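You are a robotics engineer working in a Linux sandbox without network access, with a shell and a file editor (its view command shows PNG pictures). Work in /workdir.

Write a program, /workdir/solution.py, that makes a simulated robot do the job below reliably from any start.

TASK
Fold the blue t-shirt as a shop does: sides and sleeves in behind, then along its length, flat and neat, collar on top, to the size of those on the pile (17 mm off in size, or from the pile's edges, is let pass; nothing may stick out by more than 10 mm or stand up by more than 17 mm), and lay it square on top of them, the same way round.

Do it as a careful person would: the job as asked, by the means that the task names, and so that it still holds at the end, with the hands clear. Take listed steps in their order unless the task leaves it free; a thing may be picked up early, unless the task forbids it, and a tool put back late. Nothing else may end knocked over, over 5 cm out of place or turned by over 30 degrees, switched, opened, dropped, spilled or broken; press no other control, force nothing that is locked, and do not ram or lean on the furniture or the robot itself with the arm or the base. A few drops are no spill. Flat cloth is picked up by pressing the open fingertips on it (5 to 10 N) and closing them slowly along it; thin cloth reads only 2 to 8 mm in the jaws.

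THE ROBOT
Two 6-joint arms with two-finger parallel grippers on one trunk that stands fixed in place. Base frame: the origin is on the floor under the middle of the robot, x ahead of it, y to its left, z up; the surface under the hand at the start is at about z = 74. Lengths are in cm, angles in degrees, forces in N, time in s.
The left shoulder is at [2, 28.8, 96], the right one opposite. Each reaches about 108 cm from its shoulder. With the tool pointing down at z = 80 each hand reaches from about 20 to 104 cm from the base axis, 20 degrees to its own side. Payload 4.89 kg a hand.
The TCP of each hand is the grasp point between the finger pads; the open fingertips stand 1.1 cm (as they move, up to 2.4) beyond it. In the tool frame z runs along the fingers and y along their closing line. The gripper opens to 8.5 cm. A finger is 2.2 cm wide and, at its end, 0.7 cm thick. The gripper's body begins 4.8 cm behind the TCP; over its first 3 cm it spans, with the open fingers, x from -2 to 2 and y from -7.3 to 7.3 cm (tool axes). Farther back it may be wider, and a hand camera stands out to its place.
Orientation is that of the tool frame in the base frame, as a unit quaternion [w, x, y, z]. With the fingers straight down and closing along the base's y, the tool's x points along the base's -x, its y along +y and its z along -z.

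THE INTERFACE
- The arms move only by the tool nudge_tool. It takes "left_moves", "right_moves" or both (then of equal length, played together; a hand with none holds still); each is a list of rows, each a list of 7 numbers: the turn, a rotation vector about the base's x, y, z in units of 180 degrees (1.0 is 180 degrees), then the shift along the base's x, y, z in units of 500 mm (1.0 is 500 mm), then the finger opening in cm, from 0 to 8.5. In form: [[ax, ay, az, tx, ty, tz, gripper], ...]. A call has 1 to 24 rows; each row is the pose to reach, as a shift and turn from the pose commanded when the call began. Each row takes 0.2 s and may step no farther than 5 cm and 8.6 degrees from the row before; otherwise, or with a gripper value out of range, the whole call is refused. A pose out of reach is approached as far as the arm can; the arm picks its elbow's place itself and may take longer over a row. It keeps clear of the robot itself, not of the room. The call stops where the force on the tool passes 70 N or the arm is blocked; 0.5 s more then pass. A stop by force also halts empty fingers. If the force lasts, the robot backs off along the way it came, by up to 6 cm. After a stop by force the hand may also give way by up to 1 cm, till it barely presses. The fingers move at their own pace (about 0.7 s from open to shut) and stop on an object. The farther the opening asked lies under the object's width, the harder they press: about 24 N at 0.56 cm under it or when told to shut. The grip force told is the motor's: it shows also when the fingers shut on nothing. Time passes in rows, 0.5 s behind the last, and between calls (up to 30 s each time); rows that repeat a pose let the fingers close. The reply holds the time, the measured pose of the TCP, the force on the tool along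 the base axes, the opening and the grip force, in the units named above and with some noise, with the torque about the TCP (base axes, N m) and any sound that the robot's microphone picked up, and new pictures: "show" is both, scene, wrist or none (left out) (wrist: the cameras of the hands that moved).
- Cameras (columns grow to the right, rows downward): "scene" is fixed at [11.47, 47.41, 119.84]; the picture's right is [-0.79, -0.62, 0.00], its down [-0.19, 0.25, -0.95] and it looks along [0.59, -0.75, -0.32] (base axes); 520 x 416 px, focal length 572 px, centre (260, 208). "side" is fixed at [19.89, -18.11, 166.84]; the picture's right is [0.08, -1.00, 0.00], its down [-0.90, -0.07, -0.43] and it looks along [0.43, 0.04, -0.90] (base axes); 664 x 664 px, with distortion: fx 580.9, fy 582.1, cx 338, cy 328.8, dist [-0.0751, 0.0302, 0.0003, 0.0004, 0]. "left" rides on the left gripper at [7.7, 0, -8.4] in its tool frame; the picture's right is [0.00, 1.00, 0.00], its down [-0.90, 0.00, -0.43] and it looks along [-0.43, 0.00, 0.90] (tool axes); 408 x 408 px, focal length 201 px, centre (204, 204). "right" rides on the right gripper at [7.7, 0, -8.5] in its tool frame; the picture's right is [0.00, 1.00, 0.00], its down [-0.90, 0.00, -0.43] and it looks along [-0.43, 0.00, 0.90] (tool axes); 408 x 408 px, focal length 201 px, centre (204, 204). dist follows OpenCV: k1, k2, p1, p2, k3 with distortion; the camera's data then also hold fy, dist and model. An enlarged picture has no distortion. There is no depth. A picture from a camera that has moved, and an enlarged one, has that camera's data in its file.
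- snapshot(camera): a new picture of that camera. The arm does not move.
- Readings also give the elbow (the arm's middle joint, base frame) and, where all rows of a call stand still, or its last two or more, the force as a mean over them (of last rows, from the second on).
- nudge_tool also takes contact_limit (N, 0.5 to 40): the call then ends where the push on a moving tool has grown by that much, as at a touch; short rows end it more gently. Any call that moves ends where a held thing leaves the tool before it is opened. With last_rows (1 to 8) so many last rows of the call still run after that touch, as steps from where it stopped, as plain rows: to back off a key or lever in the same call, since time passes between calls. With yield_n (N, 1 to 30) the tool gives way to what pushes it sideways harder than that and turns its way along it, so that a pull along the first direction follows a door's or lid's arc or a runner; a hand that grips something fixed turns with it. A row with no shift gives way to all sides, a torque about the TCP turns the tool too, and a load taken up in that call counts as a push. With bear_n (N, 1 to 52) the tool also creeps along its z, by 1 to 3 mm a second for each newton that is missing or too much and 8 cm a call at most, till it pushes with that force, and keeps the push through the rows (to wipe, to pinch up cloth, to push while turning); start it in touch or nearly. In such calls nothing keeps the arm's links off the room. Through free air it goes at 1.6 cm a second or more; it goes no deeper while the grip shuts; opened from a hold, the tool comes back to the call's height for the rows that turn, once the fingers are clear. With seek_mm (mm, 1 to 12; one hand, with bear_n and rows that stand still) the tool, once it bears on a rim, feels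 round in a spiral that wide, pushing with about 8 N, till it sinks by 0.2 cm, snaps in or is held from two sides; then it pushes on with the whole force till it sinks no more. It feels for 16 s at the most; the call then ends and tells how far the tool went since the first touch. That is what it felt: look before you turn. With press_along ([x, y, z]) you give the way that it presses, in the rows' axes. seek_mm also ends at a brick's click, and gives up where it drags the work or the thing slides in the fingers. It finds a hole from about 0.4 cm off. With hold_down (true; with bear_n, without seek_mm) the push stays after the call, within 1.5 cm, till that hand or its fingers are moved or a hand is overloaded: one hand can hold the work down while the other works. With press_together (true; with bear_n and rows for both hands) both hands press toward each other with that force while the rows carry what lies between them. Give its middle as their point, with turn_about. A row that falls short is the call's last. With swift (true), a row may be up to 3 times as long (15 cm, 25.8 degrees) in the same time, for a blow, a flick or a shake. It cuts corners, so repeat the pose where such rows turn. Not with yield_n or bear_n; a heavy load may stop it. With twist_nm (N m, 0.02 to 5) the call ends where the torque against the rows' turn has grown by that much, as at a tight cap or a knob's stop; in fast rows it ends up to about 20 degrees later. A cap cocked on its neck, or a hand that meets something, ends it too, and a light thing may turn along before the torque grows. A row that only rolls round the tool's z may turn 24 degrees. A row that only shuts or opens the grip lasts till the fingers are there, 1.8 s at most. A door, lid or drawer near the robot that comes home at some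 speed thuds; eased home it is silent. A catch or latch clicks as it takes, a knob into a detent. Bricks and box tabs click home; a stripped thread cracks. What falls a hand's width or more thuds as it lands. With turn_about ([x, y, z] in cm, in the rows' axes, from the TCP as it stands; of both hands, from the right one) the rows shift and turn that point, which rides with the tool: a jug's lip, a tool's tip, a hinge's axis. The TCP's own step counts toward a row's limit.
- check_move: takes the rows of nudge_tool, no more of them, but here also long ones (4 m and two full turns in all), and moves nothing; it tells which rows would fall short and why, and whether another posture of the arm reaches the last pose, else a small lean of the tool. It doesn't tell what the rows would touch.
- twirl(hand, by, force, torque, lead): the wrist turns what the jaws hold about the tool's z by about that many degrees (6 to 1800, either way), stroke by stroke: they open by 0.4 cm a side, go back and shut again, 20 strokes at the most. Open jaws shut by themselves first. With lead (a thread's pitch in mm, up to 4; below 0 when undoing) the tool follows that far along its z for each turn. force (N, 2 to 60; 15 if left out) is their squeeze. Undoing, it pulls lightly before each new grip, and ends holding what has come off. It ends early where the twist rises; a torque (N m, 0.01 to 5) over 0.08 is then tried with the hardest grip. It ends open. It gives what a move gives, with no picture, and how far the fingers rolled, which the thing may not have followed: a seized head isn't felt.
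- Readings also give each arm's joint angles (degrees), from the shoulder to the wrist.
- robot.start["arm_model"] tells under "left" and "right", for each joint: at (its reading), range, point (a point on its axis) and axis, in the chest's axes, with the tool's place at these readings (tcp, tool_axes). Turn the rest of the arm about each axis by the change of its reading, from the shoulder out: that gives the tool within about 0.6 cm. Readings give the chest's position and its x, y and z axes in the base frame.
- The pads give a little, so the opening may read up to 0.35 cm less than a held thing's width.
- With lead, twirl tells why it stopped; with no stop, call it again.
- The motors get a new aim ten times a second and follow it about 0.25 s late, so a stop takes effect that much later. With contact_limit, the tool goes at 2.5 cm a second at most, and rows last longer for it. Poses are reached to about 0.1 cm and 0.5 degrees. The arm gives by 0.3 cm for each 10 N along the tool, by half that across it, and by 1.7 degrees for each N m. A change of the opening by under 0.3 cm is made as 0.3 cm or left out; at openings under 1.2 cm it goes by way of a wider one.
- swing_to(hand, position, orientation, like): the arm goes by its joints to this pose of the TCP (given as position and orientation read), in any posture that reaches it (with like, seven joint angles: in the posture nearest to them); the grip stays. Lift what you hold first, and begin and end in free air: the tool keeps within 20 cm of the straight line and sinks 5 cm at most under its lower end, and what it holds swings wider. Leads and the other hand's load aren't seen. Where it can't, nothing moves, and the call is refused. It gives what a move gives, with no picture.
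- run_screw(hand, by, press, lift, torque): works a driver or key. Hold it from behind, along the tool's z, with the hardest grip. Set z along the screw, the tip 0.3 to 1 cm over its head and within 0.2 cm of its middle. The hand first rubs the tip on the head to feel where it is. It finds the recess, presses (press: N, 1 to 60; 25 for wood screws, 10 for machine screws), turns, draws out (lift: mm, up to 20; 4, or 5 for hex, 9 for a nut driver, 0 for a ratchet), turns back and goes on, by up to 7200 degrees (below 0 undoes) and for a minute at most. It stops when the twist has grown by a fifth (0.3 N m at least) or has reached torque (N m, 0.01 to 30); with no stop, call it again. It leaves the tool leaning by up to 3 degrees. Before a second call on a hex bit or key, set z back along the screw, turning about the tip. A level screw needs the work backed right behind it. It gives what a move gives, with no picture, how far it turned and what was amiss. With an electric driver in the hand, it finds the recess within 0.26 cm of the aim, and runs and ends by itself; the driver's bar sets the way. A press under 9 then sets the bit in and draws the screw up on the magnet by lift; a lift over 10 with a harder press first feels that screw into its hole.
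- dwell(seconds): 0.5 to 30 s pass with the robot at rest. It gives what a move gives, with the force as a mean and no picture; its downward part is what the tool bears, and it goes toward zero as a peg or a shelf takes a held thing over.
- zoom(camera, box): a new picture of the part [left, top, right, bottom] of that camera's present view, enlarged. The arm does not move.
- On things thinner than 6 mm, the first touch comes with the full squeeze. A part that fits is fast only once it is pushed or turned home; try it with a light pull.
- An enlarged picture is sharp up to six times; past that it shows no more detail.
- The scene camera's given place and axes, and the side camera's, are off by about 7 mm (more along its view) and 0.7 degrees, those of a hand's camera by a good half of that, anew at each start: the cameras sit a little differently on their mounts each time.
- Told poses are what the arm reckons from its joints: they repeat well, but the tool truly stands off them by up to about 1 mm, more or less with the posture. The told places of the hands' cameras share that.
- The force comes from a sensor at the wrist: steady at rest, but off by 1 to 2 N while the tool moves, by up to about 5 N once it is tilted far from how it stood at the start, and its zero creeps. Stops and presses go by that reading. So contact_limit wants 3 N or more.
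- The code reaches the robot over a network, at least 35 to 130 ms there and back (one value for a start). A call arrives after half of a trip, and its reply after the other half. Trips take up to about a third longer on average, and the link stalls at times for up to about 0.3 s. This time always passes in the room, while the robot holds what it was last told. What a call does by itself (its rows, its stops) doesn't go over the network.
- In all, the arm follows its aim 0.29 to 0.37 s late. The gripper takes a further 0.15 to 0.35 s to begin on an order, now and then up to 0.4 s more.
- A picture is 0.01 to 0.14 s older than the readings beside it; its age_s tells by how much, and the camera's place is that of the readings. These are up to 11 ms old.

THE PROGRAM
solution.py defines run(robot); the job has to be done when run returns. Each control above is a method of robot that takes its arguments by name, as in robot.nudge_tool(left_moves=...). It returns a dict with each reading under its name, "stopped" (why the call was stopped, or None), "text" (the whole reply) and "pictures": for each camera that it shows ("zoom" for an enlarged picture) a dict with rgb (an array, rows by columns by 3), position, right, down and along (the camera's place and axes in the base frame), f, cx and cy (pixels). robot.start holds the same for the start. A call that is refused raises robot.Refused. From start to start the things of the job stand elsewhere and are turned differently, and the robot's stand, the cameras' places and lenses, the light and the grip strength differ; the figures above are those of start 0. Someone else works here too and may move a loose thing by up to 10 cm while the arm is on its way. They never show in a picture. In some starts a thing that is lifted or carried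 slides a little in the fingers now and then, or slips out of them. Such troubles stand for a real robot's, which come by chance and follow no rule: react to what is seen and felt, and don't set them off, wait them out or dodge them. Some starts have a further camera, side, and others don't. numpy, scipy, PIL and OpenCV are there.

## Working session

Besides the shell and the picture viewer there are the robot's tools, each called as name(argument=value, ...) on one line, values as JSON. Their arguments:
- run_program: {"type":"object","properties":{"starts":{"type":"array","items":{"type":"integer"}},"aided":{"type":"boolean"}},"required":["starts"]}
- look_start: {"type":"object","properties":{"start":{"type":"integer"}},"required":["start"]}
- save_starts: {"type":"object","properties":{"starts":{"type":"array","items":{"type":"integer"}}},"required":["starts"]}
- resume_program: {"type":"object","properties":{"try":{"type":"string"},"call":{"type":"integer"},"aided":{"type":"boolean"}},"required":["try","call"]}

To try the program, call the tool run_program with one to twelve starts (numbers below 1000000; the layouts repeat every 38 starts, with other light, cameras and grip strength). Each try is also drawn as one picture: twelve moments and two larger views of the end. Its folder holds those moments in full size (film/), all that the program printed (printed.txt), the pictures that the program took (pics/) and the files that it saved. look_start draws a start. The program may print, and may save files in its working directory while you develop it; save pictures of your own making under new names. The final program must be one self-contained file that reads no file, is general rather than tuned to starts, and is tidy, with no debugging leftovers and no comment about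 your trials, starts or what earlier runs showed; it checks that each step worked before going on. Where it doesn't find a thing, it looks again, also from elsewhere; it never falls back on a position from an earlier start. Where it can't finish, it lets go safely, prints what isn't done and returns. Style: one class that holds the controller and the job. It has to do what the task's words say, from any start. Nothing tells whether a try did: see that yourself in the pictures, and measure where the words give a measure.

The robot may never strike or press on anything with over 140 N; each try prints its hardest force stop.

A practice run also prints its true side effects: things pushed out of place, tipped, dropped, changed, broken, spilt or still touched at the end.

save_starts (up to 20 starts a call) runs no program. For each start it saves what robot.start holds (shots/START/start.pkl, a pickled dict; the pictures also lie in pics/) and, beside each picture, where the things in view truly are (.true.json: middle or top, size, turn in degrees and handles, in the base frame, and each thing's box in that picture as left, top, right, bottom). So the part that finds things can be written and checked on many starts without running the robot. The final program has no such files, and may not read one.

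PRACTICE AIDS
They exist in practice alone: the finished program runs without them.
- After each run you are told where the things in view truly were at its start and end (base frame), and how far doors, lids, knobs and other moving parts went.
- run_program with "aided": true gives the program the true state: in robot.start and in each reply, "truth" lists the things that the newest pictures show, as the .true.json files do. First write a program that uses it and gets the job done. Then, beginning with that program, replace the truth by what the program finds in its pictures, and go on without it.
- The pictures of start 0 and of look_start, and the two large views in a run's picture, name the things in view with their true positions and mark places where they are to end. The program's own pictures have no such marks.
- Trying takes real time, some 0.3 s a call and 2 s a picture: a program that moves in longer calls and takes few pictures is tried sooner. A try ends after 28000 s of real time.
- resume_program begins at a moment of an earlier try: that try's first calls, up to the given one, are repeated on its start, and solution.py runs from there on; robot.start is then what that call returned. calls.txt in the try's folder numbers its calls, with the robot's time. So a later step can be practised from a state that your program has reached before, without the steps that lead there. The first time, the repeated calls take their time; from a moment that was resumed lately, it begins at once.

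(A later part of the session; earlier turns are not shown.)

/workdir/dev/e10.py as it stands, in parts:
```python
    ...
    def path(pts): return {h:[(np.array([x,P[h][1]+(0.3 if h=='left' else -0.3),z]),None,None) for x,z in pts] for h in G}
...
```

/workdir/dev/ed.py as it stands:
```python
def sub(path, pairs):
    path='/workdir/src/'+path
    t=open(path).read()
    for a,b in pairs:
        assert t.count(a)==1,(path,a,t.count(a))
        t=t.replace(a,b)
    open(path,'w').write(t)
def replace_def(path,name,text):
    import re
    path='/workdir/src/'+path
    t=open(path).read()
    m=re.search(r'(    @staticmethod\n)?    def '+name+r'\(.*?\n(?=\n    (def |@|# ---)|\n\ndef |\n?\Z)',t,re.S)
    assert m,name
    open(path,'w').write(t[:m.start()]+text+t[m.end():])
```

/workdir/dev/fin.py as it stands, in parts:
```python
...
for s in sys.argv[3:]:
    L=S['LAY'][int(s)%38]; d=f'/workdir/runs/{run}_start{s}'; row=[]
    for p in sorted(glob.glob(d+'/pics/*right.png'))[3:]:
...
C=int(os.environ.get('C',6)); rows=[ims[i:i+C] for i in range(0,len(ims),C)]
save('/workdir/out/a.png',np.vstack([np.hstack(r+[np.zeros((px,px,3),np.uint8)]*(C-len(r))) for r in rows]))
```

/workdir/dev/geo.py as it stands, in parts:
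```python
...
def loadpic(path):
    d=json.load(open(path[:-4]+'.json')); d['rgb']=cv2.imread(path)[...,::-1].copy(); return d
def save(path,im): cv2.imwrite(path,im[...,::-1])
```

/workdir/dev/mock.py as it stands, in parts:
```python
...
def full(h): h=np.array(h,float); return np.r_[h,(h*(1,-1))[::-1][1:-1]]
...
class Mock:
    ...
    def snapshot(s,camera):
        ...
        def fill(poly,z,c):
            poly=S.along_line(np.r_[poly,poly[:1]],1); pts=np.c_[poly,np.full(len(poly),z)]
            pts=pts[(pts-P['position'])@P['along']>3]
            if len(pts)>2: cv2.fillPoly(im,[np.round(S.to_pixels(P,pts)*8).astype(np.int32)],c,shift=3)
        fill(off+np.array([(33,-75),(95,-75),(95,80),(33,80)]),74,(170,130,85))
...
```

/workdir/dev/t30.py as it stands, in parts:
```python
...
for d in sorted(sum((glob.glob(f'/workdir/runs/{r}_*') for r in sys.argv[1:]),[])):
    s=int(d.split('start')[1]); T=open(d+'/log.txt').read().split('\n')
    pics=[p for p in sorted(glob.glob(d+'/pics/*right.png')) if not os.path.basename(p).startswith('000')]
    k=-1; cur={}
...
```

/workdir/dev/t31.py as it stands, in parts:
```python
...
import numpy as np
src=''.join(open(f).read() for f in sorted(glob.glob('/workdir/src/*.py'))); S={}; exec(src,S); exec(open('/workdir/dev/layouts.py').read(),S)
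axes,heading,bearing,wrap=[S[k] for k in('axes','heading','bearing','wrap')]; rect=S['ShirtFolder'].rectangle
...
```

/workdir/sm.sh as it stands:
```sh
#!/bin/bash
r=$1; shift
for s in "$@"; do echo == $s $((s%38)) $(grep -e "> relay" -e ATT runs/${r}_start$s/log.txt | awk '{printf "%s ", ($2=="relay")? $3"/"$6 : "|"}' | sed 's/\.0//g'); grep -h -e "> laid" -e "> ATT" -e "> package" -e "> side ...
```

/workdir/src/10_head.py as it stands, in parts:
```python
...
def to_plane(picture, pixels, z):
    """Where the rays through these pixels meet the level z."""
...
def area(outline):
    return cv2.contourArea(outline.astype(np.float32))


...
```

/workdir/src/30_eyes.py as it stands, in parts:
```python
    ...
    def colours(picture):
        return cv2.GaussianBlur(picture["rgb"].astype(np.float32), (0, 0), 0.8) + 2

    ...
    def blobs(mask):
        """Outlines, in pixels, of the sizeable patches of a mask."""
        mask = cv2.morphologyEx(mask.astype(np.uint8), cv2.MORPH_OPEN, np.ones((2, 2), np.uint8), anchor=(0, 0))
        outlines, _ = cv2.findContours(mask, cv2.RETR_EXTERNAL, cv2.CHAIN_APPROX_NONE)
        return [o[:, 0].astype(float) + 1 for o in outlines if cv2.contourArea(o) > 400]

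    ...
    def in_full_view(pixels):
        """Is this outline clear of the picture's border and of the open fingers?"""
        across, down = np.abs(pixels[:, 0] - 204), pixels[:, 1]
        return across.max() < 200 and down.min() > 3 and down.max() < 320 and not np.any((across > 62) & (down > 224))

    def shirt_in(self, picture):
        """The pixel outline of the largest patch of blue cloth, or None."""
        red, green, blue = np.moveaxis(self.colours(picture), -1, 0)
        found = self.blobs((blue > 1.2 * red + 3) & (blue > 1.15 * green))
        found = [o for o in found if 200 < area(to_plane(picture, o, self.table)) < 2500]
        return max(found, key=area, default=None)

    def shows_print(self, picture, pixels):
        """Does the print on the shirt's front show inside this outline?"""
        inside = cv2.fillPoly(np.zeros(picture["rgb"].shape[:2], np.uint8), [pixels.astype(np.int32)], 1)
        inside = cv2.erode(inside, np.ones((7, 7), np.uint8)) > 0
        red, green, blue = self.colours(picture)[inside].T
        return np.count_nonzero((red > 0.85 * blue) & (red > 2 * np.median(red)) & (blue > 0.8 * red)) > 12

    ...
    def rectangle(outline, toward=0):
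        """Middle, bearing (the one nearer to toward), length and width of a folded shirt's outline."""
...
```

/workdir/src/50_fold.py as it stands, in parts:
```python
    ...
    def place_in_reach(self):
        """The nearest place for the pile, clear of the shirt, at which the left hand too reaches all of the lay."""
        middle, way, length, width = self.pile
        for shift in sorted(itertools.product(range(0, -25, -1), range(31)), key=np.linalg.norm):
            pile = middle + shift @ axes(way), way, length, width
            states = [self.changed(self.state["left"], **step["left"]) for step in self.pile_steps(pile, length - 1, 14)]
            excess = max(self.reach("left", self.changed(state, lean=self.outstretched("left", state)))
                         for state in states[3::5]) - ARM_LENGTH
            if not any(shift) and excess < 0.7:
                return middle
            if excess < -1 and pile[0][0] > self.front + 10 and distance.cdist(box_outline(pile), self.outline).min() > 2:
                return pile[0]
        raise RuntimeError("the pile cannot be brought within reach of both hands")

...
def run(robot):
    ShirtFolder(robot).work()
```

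```bash
cd /workdir; E=2 ./sm.sh 029 287 281 288 290 291 292 295 297 299 300 301 302; cat > dev/fin2.py <<'E'
# fin2.py run px starts...: every last look at the shirt on the pile (one per attempt), with the true pile drawn
import sys,re,glob,os; sys.path[:0]=['/workdir','/workdir/dev']; os.chdir('/tmp')
import numpy as np, cv2
from geo import *
src=''.join(open(f).read() for f in sorted(glob.glob('/workdir/src/*.py'))); S={}; exec(src,S); exec(open('/workdir/dev/layouts.py').read(),S)
run,px=sys.argv[1],int(sys.argv[2]); H=13.5; ims=[]
for s in sys.argv[3:]:
    L=S['LAY'][int(s)%38]; d=f'/workdir/runs/{run}_start{s}'; k=-1; last=None; ks=[]
    pics=[p for p in sorted(glob.glob(d+'/pics/*right.png')) if not os.path.basename(p).startswith('000')]
    m,w=np.array(L['pile']),L['yaw']+90
    for l in open(d+'/log.txt'):
        if '] snap' in l: k+=1
        if '> laid' in l: last=k
        if l.startswith('    Y [(['):
            y=[t for t in eval(l[6:]) if t[0][2]>76]
            if y: m,w=np.array(y[0][0][:2]),y[0][1]+90
        if 'ATTEMPT' in l and last: ks.append((last,m,w)); last=None
    for k,m,w in ks:
        P=loadpic(pics[k]); g=np.linspace(H,-H,px); pts=m+np.stack(np.meshgrid(g,g,indexing='ij'),-1)@S['axes'](w)
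        uv=S['to_pixels'](P,np.concatenate([pts,np.full((px,px,1),79.2)],-1)).astype(np.float32)
        im=cv2.remap(P['rgb'],uv[...,0],uv[...,1],cv2.INTER_CUBIC).astype(np.float32)
        b=np.median(im[px//5:px//3,px//3:2*px//3,2]); im=np.clip(im*150/b,0,255).astype(np.uint8).copy()
        q=px/2/H; cv2.rectangle(im,(int(px/2-9.45*q),int(px/2-11.45*q)),(int(px/2+9.45*q),int(px/2+11.45*q)),(255,0,0),1)
        cv2.putText(im,f'{s}:{os.path.basename(pics[k])[:3]}',(3,px-5),0,0.5,(255,0,0),1,cv2.LINE_AA); ims.append(im)
C=int(os.environ.get('C',5)); rows=[ims[i:i+C] for i in range(0,len(ims),C)]
save('/workdir/out/a.png',np.vstack([np.hstack(r+[np.zeros((px,px,3),np.uint8)]*(C-len(r))) for r in rows]))
E
C=6 python dev/fin2.py 029 270 287 281 288 290 291 292 295 297 299 300 301 302; python dev/t30.py 029; python dev/t31.py | head -1
```

```text
== 287 21 38/-90 42/-90 40/0 42/0 |
package True 50.55 -26.19 179.25 21.75 17.54
laid -0.05 u -0.47 1.14 v -1.16 1.07 -2.61 True -0.81 0.07 -1.65 0.94
== 281 15 38/90 42/0 40/0 42/0 |
package True 39.53 6.88 180.75 22.17 16.9
laid -0.35 u 0.37 0.78 v 0.01 0.21 -0.7 True 0.12 -0.22 -0.37 -0.68
== 288 22 38/90 42/0 40/0 42/0 |
package True 45.88 3.6 183.29 21.89 17.04
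laid -0.68 u -0.01 0.1 v 0.17 -0.25 -1.99 True -0.36 -0.66 -0.11 -0.75
== 290 24 38/90 42/0 40/0 40/90 42/0 42/90 40/0 42/0 | 38/90 38/90 38/90 38/90 38/90 38/90 42/0 42/90 40/90 40/90 42/90 |
package True 49.92 9.25 180.6 21.68 17.76
laid 4.44 u -1.35 -3.05 v -0.3 -0.81 0.35 False -1.78 -4.36 -0.94 -1.27
ATTEMPT 1.0 the shirt does not lie square on the pile 367.9
ATTEMPT 2.0 the shirt could not be spread flat 729.1
== 291 25 38/90 42/0 40/0 42/0 | 38/90 38/90 40/90 42/0 40/0 42/0 |
package True 42.72 7.23 182.7 21.71 18.05
laid 0.9 u -0.42 -0.86 v -0.38 0.02 3.39 True -0.81 -1.79 -1.22 -0.82
ATTEMPT 1.0 the shirt does not lie square on the pile 258.9
package True 41.9 8.06 181.29 22.35 17.84
laid -0.24 u -0.1 0.15 v -0.53 -0.36 0.11 True -0.31 -0.7 -0.87 -0.59
== 292 26 38/90 42/0 40/0 42/0 |
package True 58.43 -1.51 182.5 22.2 17.4
laid -0.45 u 0.22 -0.13 v -0.42 0.29 2.16 True 0.06 -1.25 -0.88 -0.0
== 295 29 38/90 42/0 40/0 42/0 |
package True 46.66 1.26 178.51 21.61 16.86
laid -0.53 u 0.19 -0.02 v -0.06 -0.63 -0.03 True -0.15 -0.88 -0.35 -0.82
== 297 31 38/90 38/90 42/0 40/0 42/0 | 38/90 42/0 40/0 42/0 |
package True 53.39 0.19 180.98 22.03 16.54
laid 3.83 u -0.12 -1.39 v -1.19 -0.34 1.49 True -0.53 -5.0 -1.5 -0.95
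ATTEMPT 1.0 the shirt does not lie square on the pile 302.1
package True 53.63 0.95 181.14 21.92 17.92
laid 3.34 u -0.26 -0.85 v 0.57 -0.68 -2.18 True -0.58 -4.46 -0.24 -1.02
ATTEMPT 2.0 the shirt does not lie square on the pile 549.1
== 299 33 38/90 42/0 40/0 42/0 |
package True 42.21 8.02 183.35 21.86 17.03
laid -0.6 u 0.02 -0.16 v 0.41 0.03 -2.81 True -0.09 -1.01 -0.16 -0.42
== 300 34 38/90 42/0 40/0 42/0 |
package True 48.85 12.16 179.71 21.87 16.43
laid -0.1 u 0.21 0.24 v -0.5 0.1 -1.28 True 0.06 -0.82 -0.88 -0.71
== 301 35 38/90 42/0 40/0 40/-90 42/0 42/-90 40/0 42/0 |
package True 52.72 4.5 178.06 21.83 16.82
laid -0.33 u -0.24 0.57 v -0.53 -0.16 0.23 True -0.45 -0.3 -0.85 -0.52
== 302 36 38/90 42/0 40/0 42/0 | 38/-90 38/-90 42/0 42/90 40/0 42/0 |
package True 53.32 -1.38 184.63 22.38 18.69
laid 0.15 u 0.05 0.29 v 1.15 0.5 -2.46 True -0.23 -0.53 0.65 -0.01
ATTEMPT 1.0 the shirt does not lie square on the pile 269.9
package True 52.82 0.8 181.27 21.93 18.5
laid -0.59 u -0.3 0.08 v 0.71 0.12 -0.97 True -0.37 -0.5 0.21 -0.22
['left hand out of reach, approached as far as the arm can: row 16 (row 16: the arm would meet the other arm; short by 0.4 cm and 0.0 degrees)']
15
s 294.7±5.9 s_hem 14.7±0.7 s10 15.8±0.7 s_mid 16.5±0.5 s31 16.9±0.6 s38 17.2±0.9 hemoff -0.0±0.1 bow 0.1±0.1 p_cr 16.9±0.5 p_mid 16.9±0.6 p_hem 17.1±0.8 skew 0.3±1.3 goff -0.0±0.4 f_cr 17.1±0.5 f_mid 18.1±0.9 f_hem 18.4±0.9 f_sh 16.3±3.9 c_cr -0.4±0.4 c_mid -0.1±0.6 c_hem -0.0±0.6 c_sh 0.5±1.6 rot 1.5±2.1 way 9.3±16.2
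```

View /workdir/out/a.png

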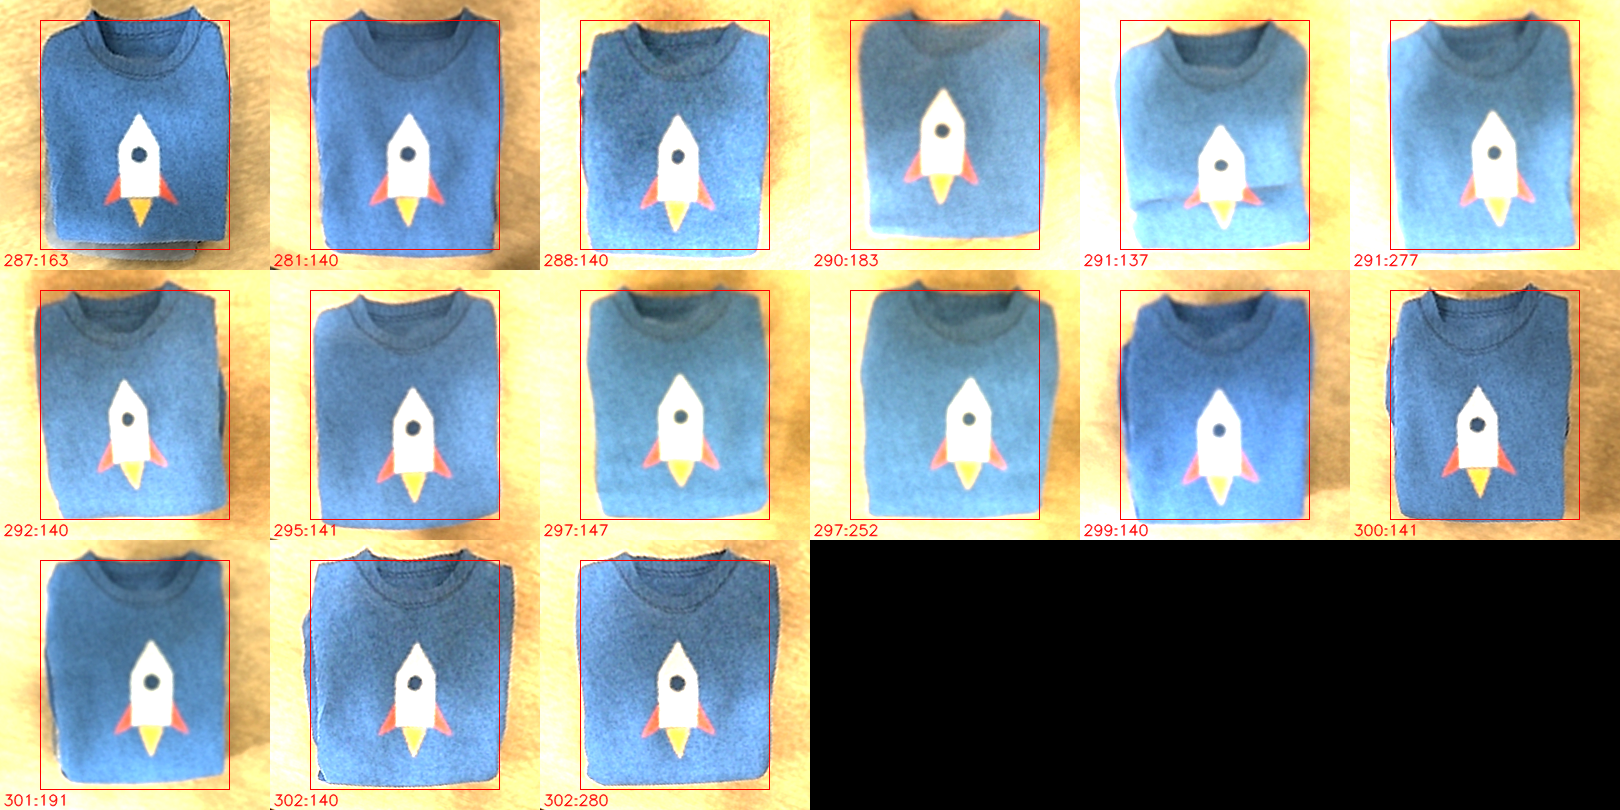

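```bash
cd /workdir && cat > dev/t32.py <<'E'
import sys,re,glob,os; sys.path[:0]=['/workdir','/workdir/dev']; os.chdir('/tmp')
import numpy as np, cv2
from geo import *
src=''.join(open(f).read() for f in sorted(glob.glob('/workdir/src/*.py'))); S={}; exec(src,S)
f=S['ShirtFolder'].__new__(S['ShirtFolder']); f.table=74.
ims=[]
for a in sys.argv[1:]:
    r,s,n=a.split(':'); p=sorted(q for q in glob.glob(f'/workdir/runs/{r}_start{s}/pics/*right.png') if int(os.path.basename(q)[:3])>=int(n))[0]
    P=loadpic(p); im=P['rgb'].copy(); o=f.shirt_in(P)
    if o is not None:
        cv2.polylines(im,[o.astype(np.int32)],True,(255,0,0),1); cv2.putText(im,str(f.shows_print(P,o)),(3,20),0,0.6,(255,0,0),1)
    cv2.putText(im,a,(3,325),0,0.6,(255,0,0),1); ims.append(im[:330])
C=4; rows=[ims[i:i+C] for i in range(0,len(ims),C)]
save('/workdir/out/a.png',np.vstack([np.hstack(r+[np.zeros_like(ims[0])]*(C-len(r))) for r in rows]))
E
python dev/t32.py 029:290:183 029:290:60 029:290:215 029:290:250 029:297:147 029:297:252 029:297:60 029:291:137
```

```text
(no output)
```

View /workdir/out/a.png

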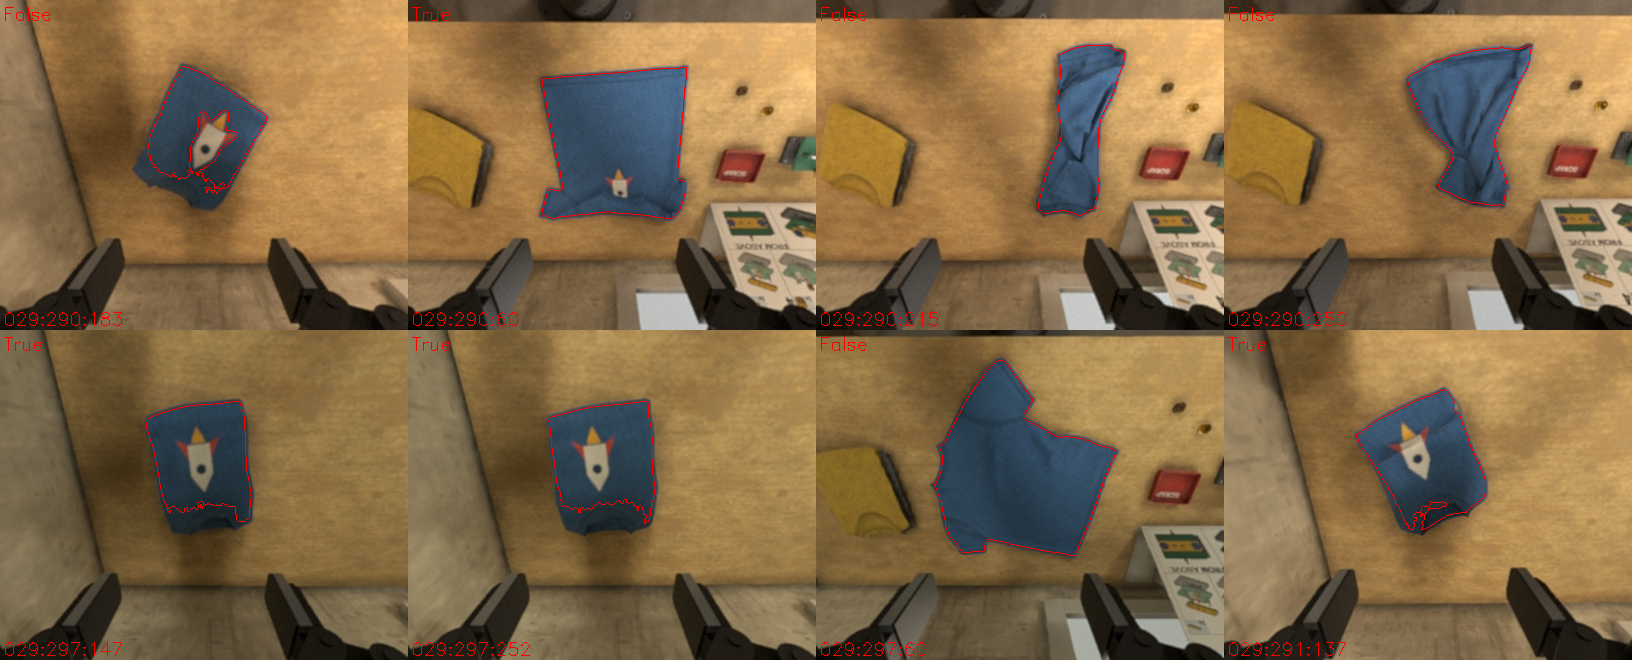

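```bash
cd /workdir && cat > dev/t33.py <<'E'
import sys,re,glob,os,collections; sys.path[:0]=['/workdir','/workdir/dev']; os.chdir('/tmp')
import numpy as np, cv2
from geo import *
src=''.join(open(f).read() for f in sorted(glob.glob('/workdir/src/*.py'))); S={}; exec(src,S)
f=S['ShirtFolder'].__new__(S['ShirtFolder']); f.table=74.
rows=[]
for d in sorted(glob.glob('/workdir/runs/02[3-9]_*')):
    st=[]
    for p in sorted(glob.glob(d+'/pics/*right.png'))[1::3]+sorted(glob.glob(d+'/pics/*right.png'))[-1:]:
        P=loadpic(p); o=f.shirt_in(P)
        if o is None or not f.in_full_view(o): continue
        r,g,b=np.moveaxis(f.colours(P),-1,0); m=((b>1.0*r)&(b>.9*g)).astype(np.uint8)
        n,lab=cv2.connectedComponents(m); core=cv2.fillPoly(np.zeros_like(m),[o.astype(np.int32)],1)>0
        reg=lab==np.bincount(lab[core&(m>0)]).argmax()
        if reg.sum()>1.5*core.sum(): continue
        reg=cv2.erode(reg.astype(np.uint8),np.ones((9,9),np.uint8))>0
        if f.shows_print(P,o): reg&=cv2.dilate((r>1.8*np.median(r[reg])).astype(np.uint8),np.ones((9,9),np.uint8))==0
        w=(r>1.3*b)
        st.append([*np.percentile(((b-3)/r)[reg],[.5,50]),*np.percentile((b/g)[reg],[.5,50]),np.median((b/r)[w]),np.median((b/g)[w])])
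    if st: st=np.array(st); rows.append((d[-12:],st[:,0].min(),np.median(st[:,1]),st[:,2].min(),np.median(st[:,3]),*np.median(st[:,4:],0)))
rows.sort(key=lambda r:r[3])
print('run  B/R min med | B/G min med | wood B/R B/G')
for r in rows[:12]+rows[-4:]: print(r[0],np.round(r[1:],2))
print(len(rows), min(r[1] for r in rows))
E
python dev/t33.py
```

```text
run  B/R min med | B/G min med | wood B/R B/G
/024_start89 [1.19 1.65 1.06 1.25 0.48 0.62]
029_start297 [1.23 1.81 1.06 1.27 0.49 0.61]
/024_start93 [1.21 1.73 1.08 1.28 0.51 0.64]
/023_start41 [1.22 1.94 1.11 1.38 0.53 0.66]
027_start192 [1.33 1.79 1.11 1.29 0.51 0.63]
/024_start92 [1.26 1.84 1.11 1.33 0.51 0.64]
029_start290 [1.25 1.72 1.12 1.29 0.5  0.64]
029_start292 [1.32 1.83 1.12 1.33 0.53 0.66]
025_start117 [1.32 1.81 1.12 1.31 0.5  0.62]
/023_start40 [1.33 1.78 1.12 1.28 0.5  0.62]
029_start291 [1.32 1.82 1.13 1.3  0.51 0.64]
026_start161 [1.31 1.91 1.13 1.36 0.53 0.67]
025_start129 [1.65 2.19 1.28 1.44 0.58 0.68]
/024_start79 [1.64 2.21 1.28 1.46 0.58 0.69]
029_start299 [1.63 2.23 1.3  1.49 0.6  0.71]
028_start243 [1.66 2.24 1.3  1.49 0.58 0.7 ]
84 1.1948873674869538
```

```bash
cd /workdir && cp -r src out/src_029 && python - <<'E'
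import sys; sys.path.insert(0,'/workdir/dev')
from ed import *
replace_def('30_eyes.py','shirt_in','''    def shirt_in(self, picture):
        """The pixel outline of the largest patch of blue cloth, or None.  The wood tells the light's colour."""
        red, green, blue = np.moveaxis(self.colours(picture), -1, 0)
        wood = (red > 1.45 * blue) & (red > 30)
        to_red, to_green = (np.median((blue / other)[wood]) for other in (red, green)) if wood.any() else (0.55, 0.66)
        found = self.blobs((blue > 2.1 * to_red * red + 2) & (blue > 1.56 * to_green * green))
        found = [o for o in found if 200 < area(to_plane(picture, o, self.table)) < 2500]
        return max(found, key=area, default=None)
''')
E
cat > dev/t34.py <<'E'
import sys,re,glob,os,collections,pickle; sys.path[:0]=['/workdir','/workdir/dev']; os.chdir('/tmp')
import numpy as np, cv2
from geo import *
from multiprocessing import Pool
def load(d):
    S={}; exec(''.join(open(f).read() for f in sorted(glob.glob(d+'/*.py'))),S); f=S['ShirtFolder'].__new__(S['ShirtFolder']); f.table=74.; return S,f
(A,f),(B,g)=load('/workdir/src'),load('/workdir/out/src_029')
def one(p):
    P=loadpic(p); a,b=f.shirt_in(P),g.shirt_in(P)
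    fa,fb=[o is not None and f.in_full_view(o) for o in (a,b)]
    if not(fa or fb): return (p,-1. if (a is None)==(b is None) else -2.,0,0) 
    if fa!=fb: return (p,99.,fa,fb)
    oa,ob=[A['to_plane'](P,o,74.5) for o in (a,b)]
    d=A['distance'].cdist(oa,ob)
    return (p,max(d.min(0).max(),d.min(1).max()),(A['area'](oa)-A['area'](ob))/cv2.arcLength(ob.astype(np.float32),True),f.shows_print(P,a)!=g.shows_print(P,b))
ps=sorted(glob.glob('/workdir/runs/02[3-9]_*/pics/*right.png')+glob.glob('/workdir/shots/*/pics/*right.png')+glob.glob('/workdir/shots/*/pics/*left.png'))
with Pool(4) as pool: R=pool.map(one,ps,50)
print(len(R),collections.Counter(min(round(r[1]),5) for r in R), 'mean edge shift',np.median([r[2] for r in R if 0<=r[1]<99]), 'print diff',[r[0][-36:] for r in R if r[1]<99 and r[3]])
R.sort(key=lambda r:-r[1] if r[1]!=-2 else -50); ims=[]
for p,d,_,_ in R[:int(sys.argv[1])]:
    P=loadpic(p); im=P['rgb'].copy()
    for h,c in((g,(255,0,0)),(f,(0,255,0))):
        o=h.shirt_in(P)
        if o is not None: cv2.polylines(im,[o.astype(np.int32)],True,c,1)
    im=cv2.resize(im[:330],(272,220),interpolation=cv2.INTER_AREA); cv2.putText(im,p[14:].replace('_start',':').replace('/pics/',':')[:14]+' %.1f'%d,(3,215),0,0.5,(255,0,0),1); ims.append(im)
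C=6; rows=[ims[i:i+C] for i in range(0,len(ims),C)]
save('/workdir/out/a.png',np.vstack([np.hstack(r+[np.zeros_like(ims[0])]*(C-len(r))) for r in rows]))
E
nproc; time python dev/t34.py 24
```

```text
2
1987 Counter({0: 1114, -1: 554, 1: 190, 2: 46, 5: 31, 4: 24, -2: 16, 3: 12}) mean edge shift 0.08773570095998341 print diff ['/runs/024_start89/pics/157_right.png', 'runs/026_start170/pics/210_right.png', 'runs/029_start290/pics/183_right.png', 'runs/029_start290/pics/196_right.png', 'runs/029_start291/pics/151_right.png']
real	0m16.854s
user	0m28.630s
sys	0m3.647s
```

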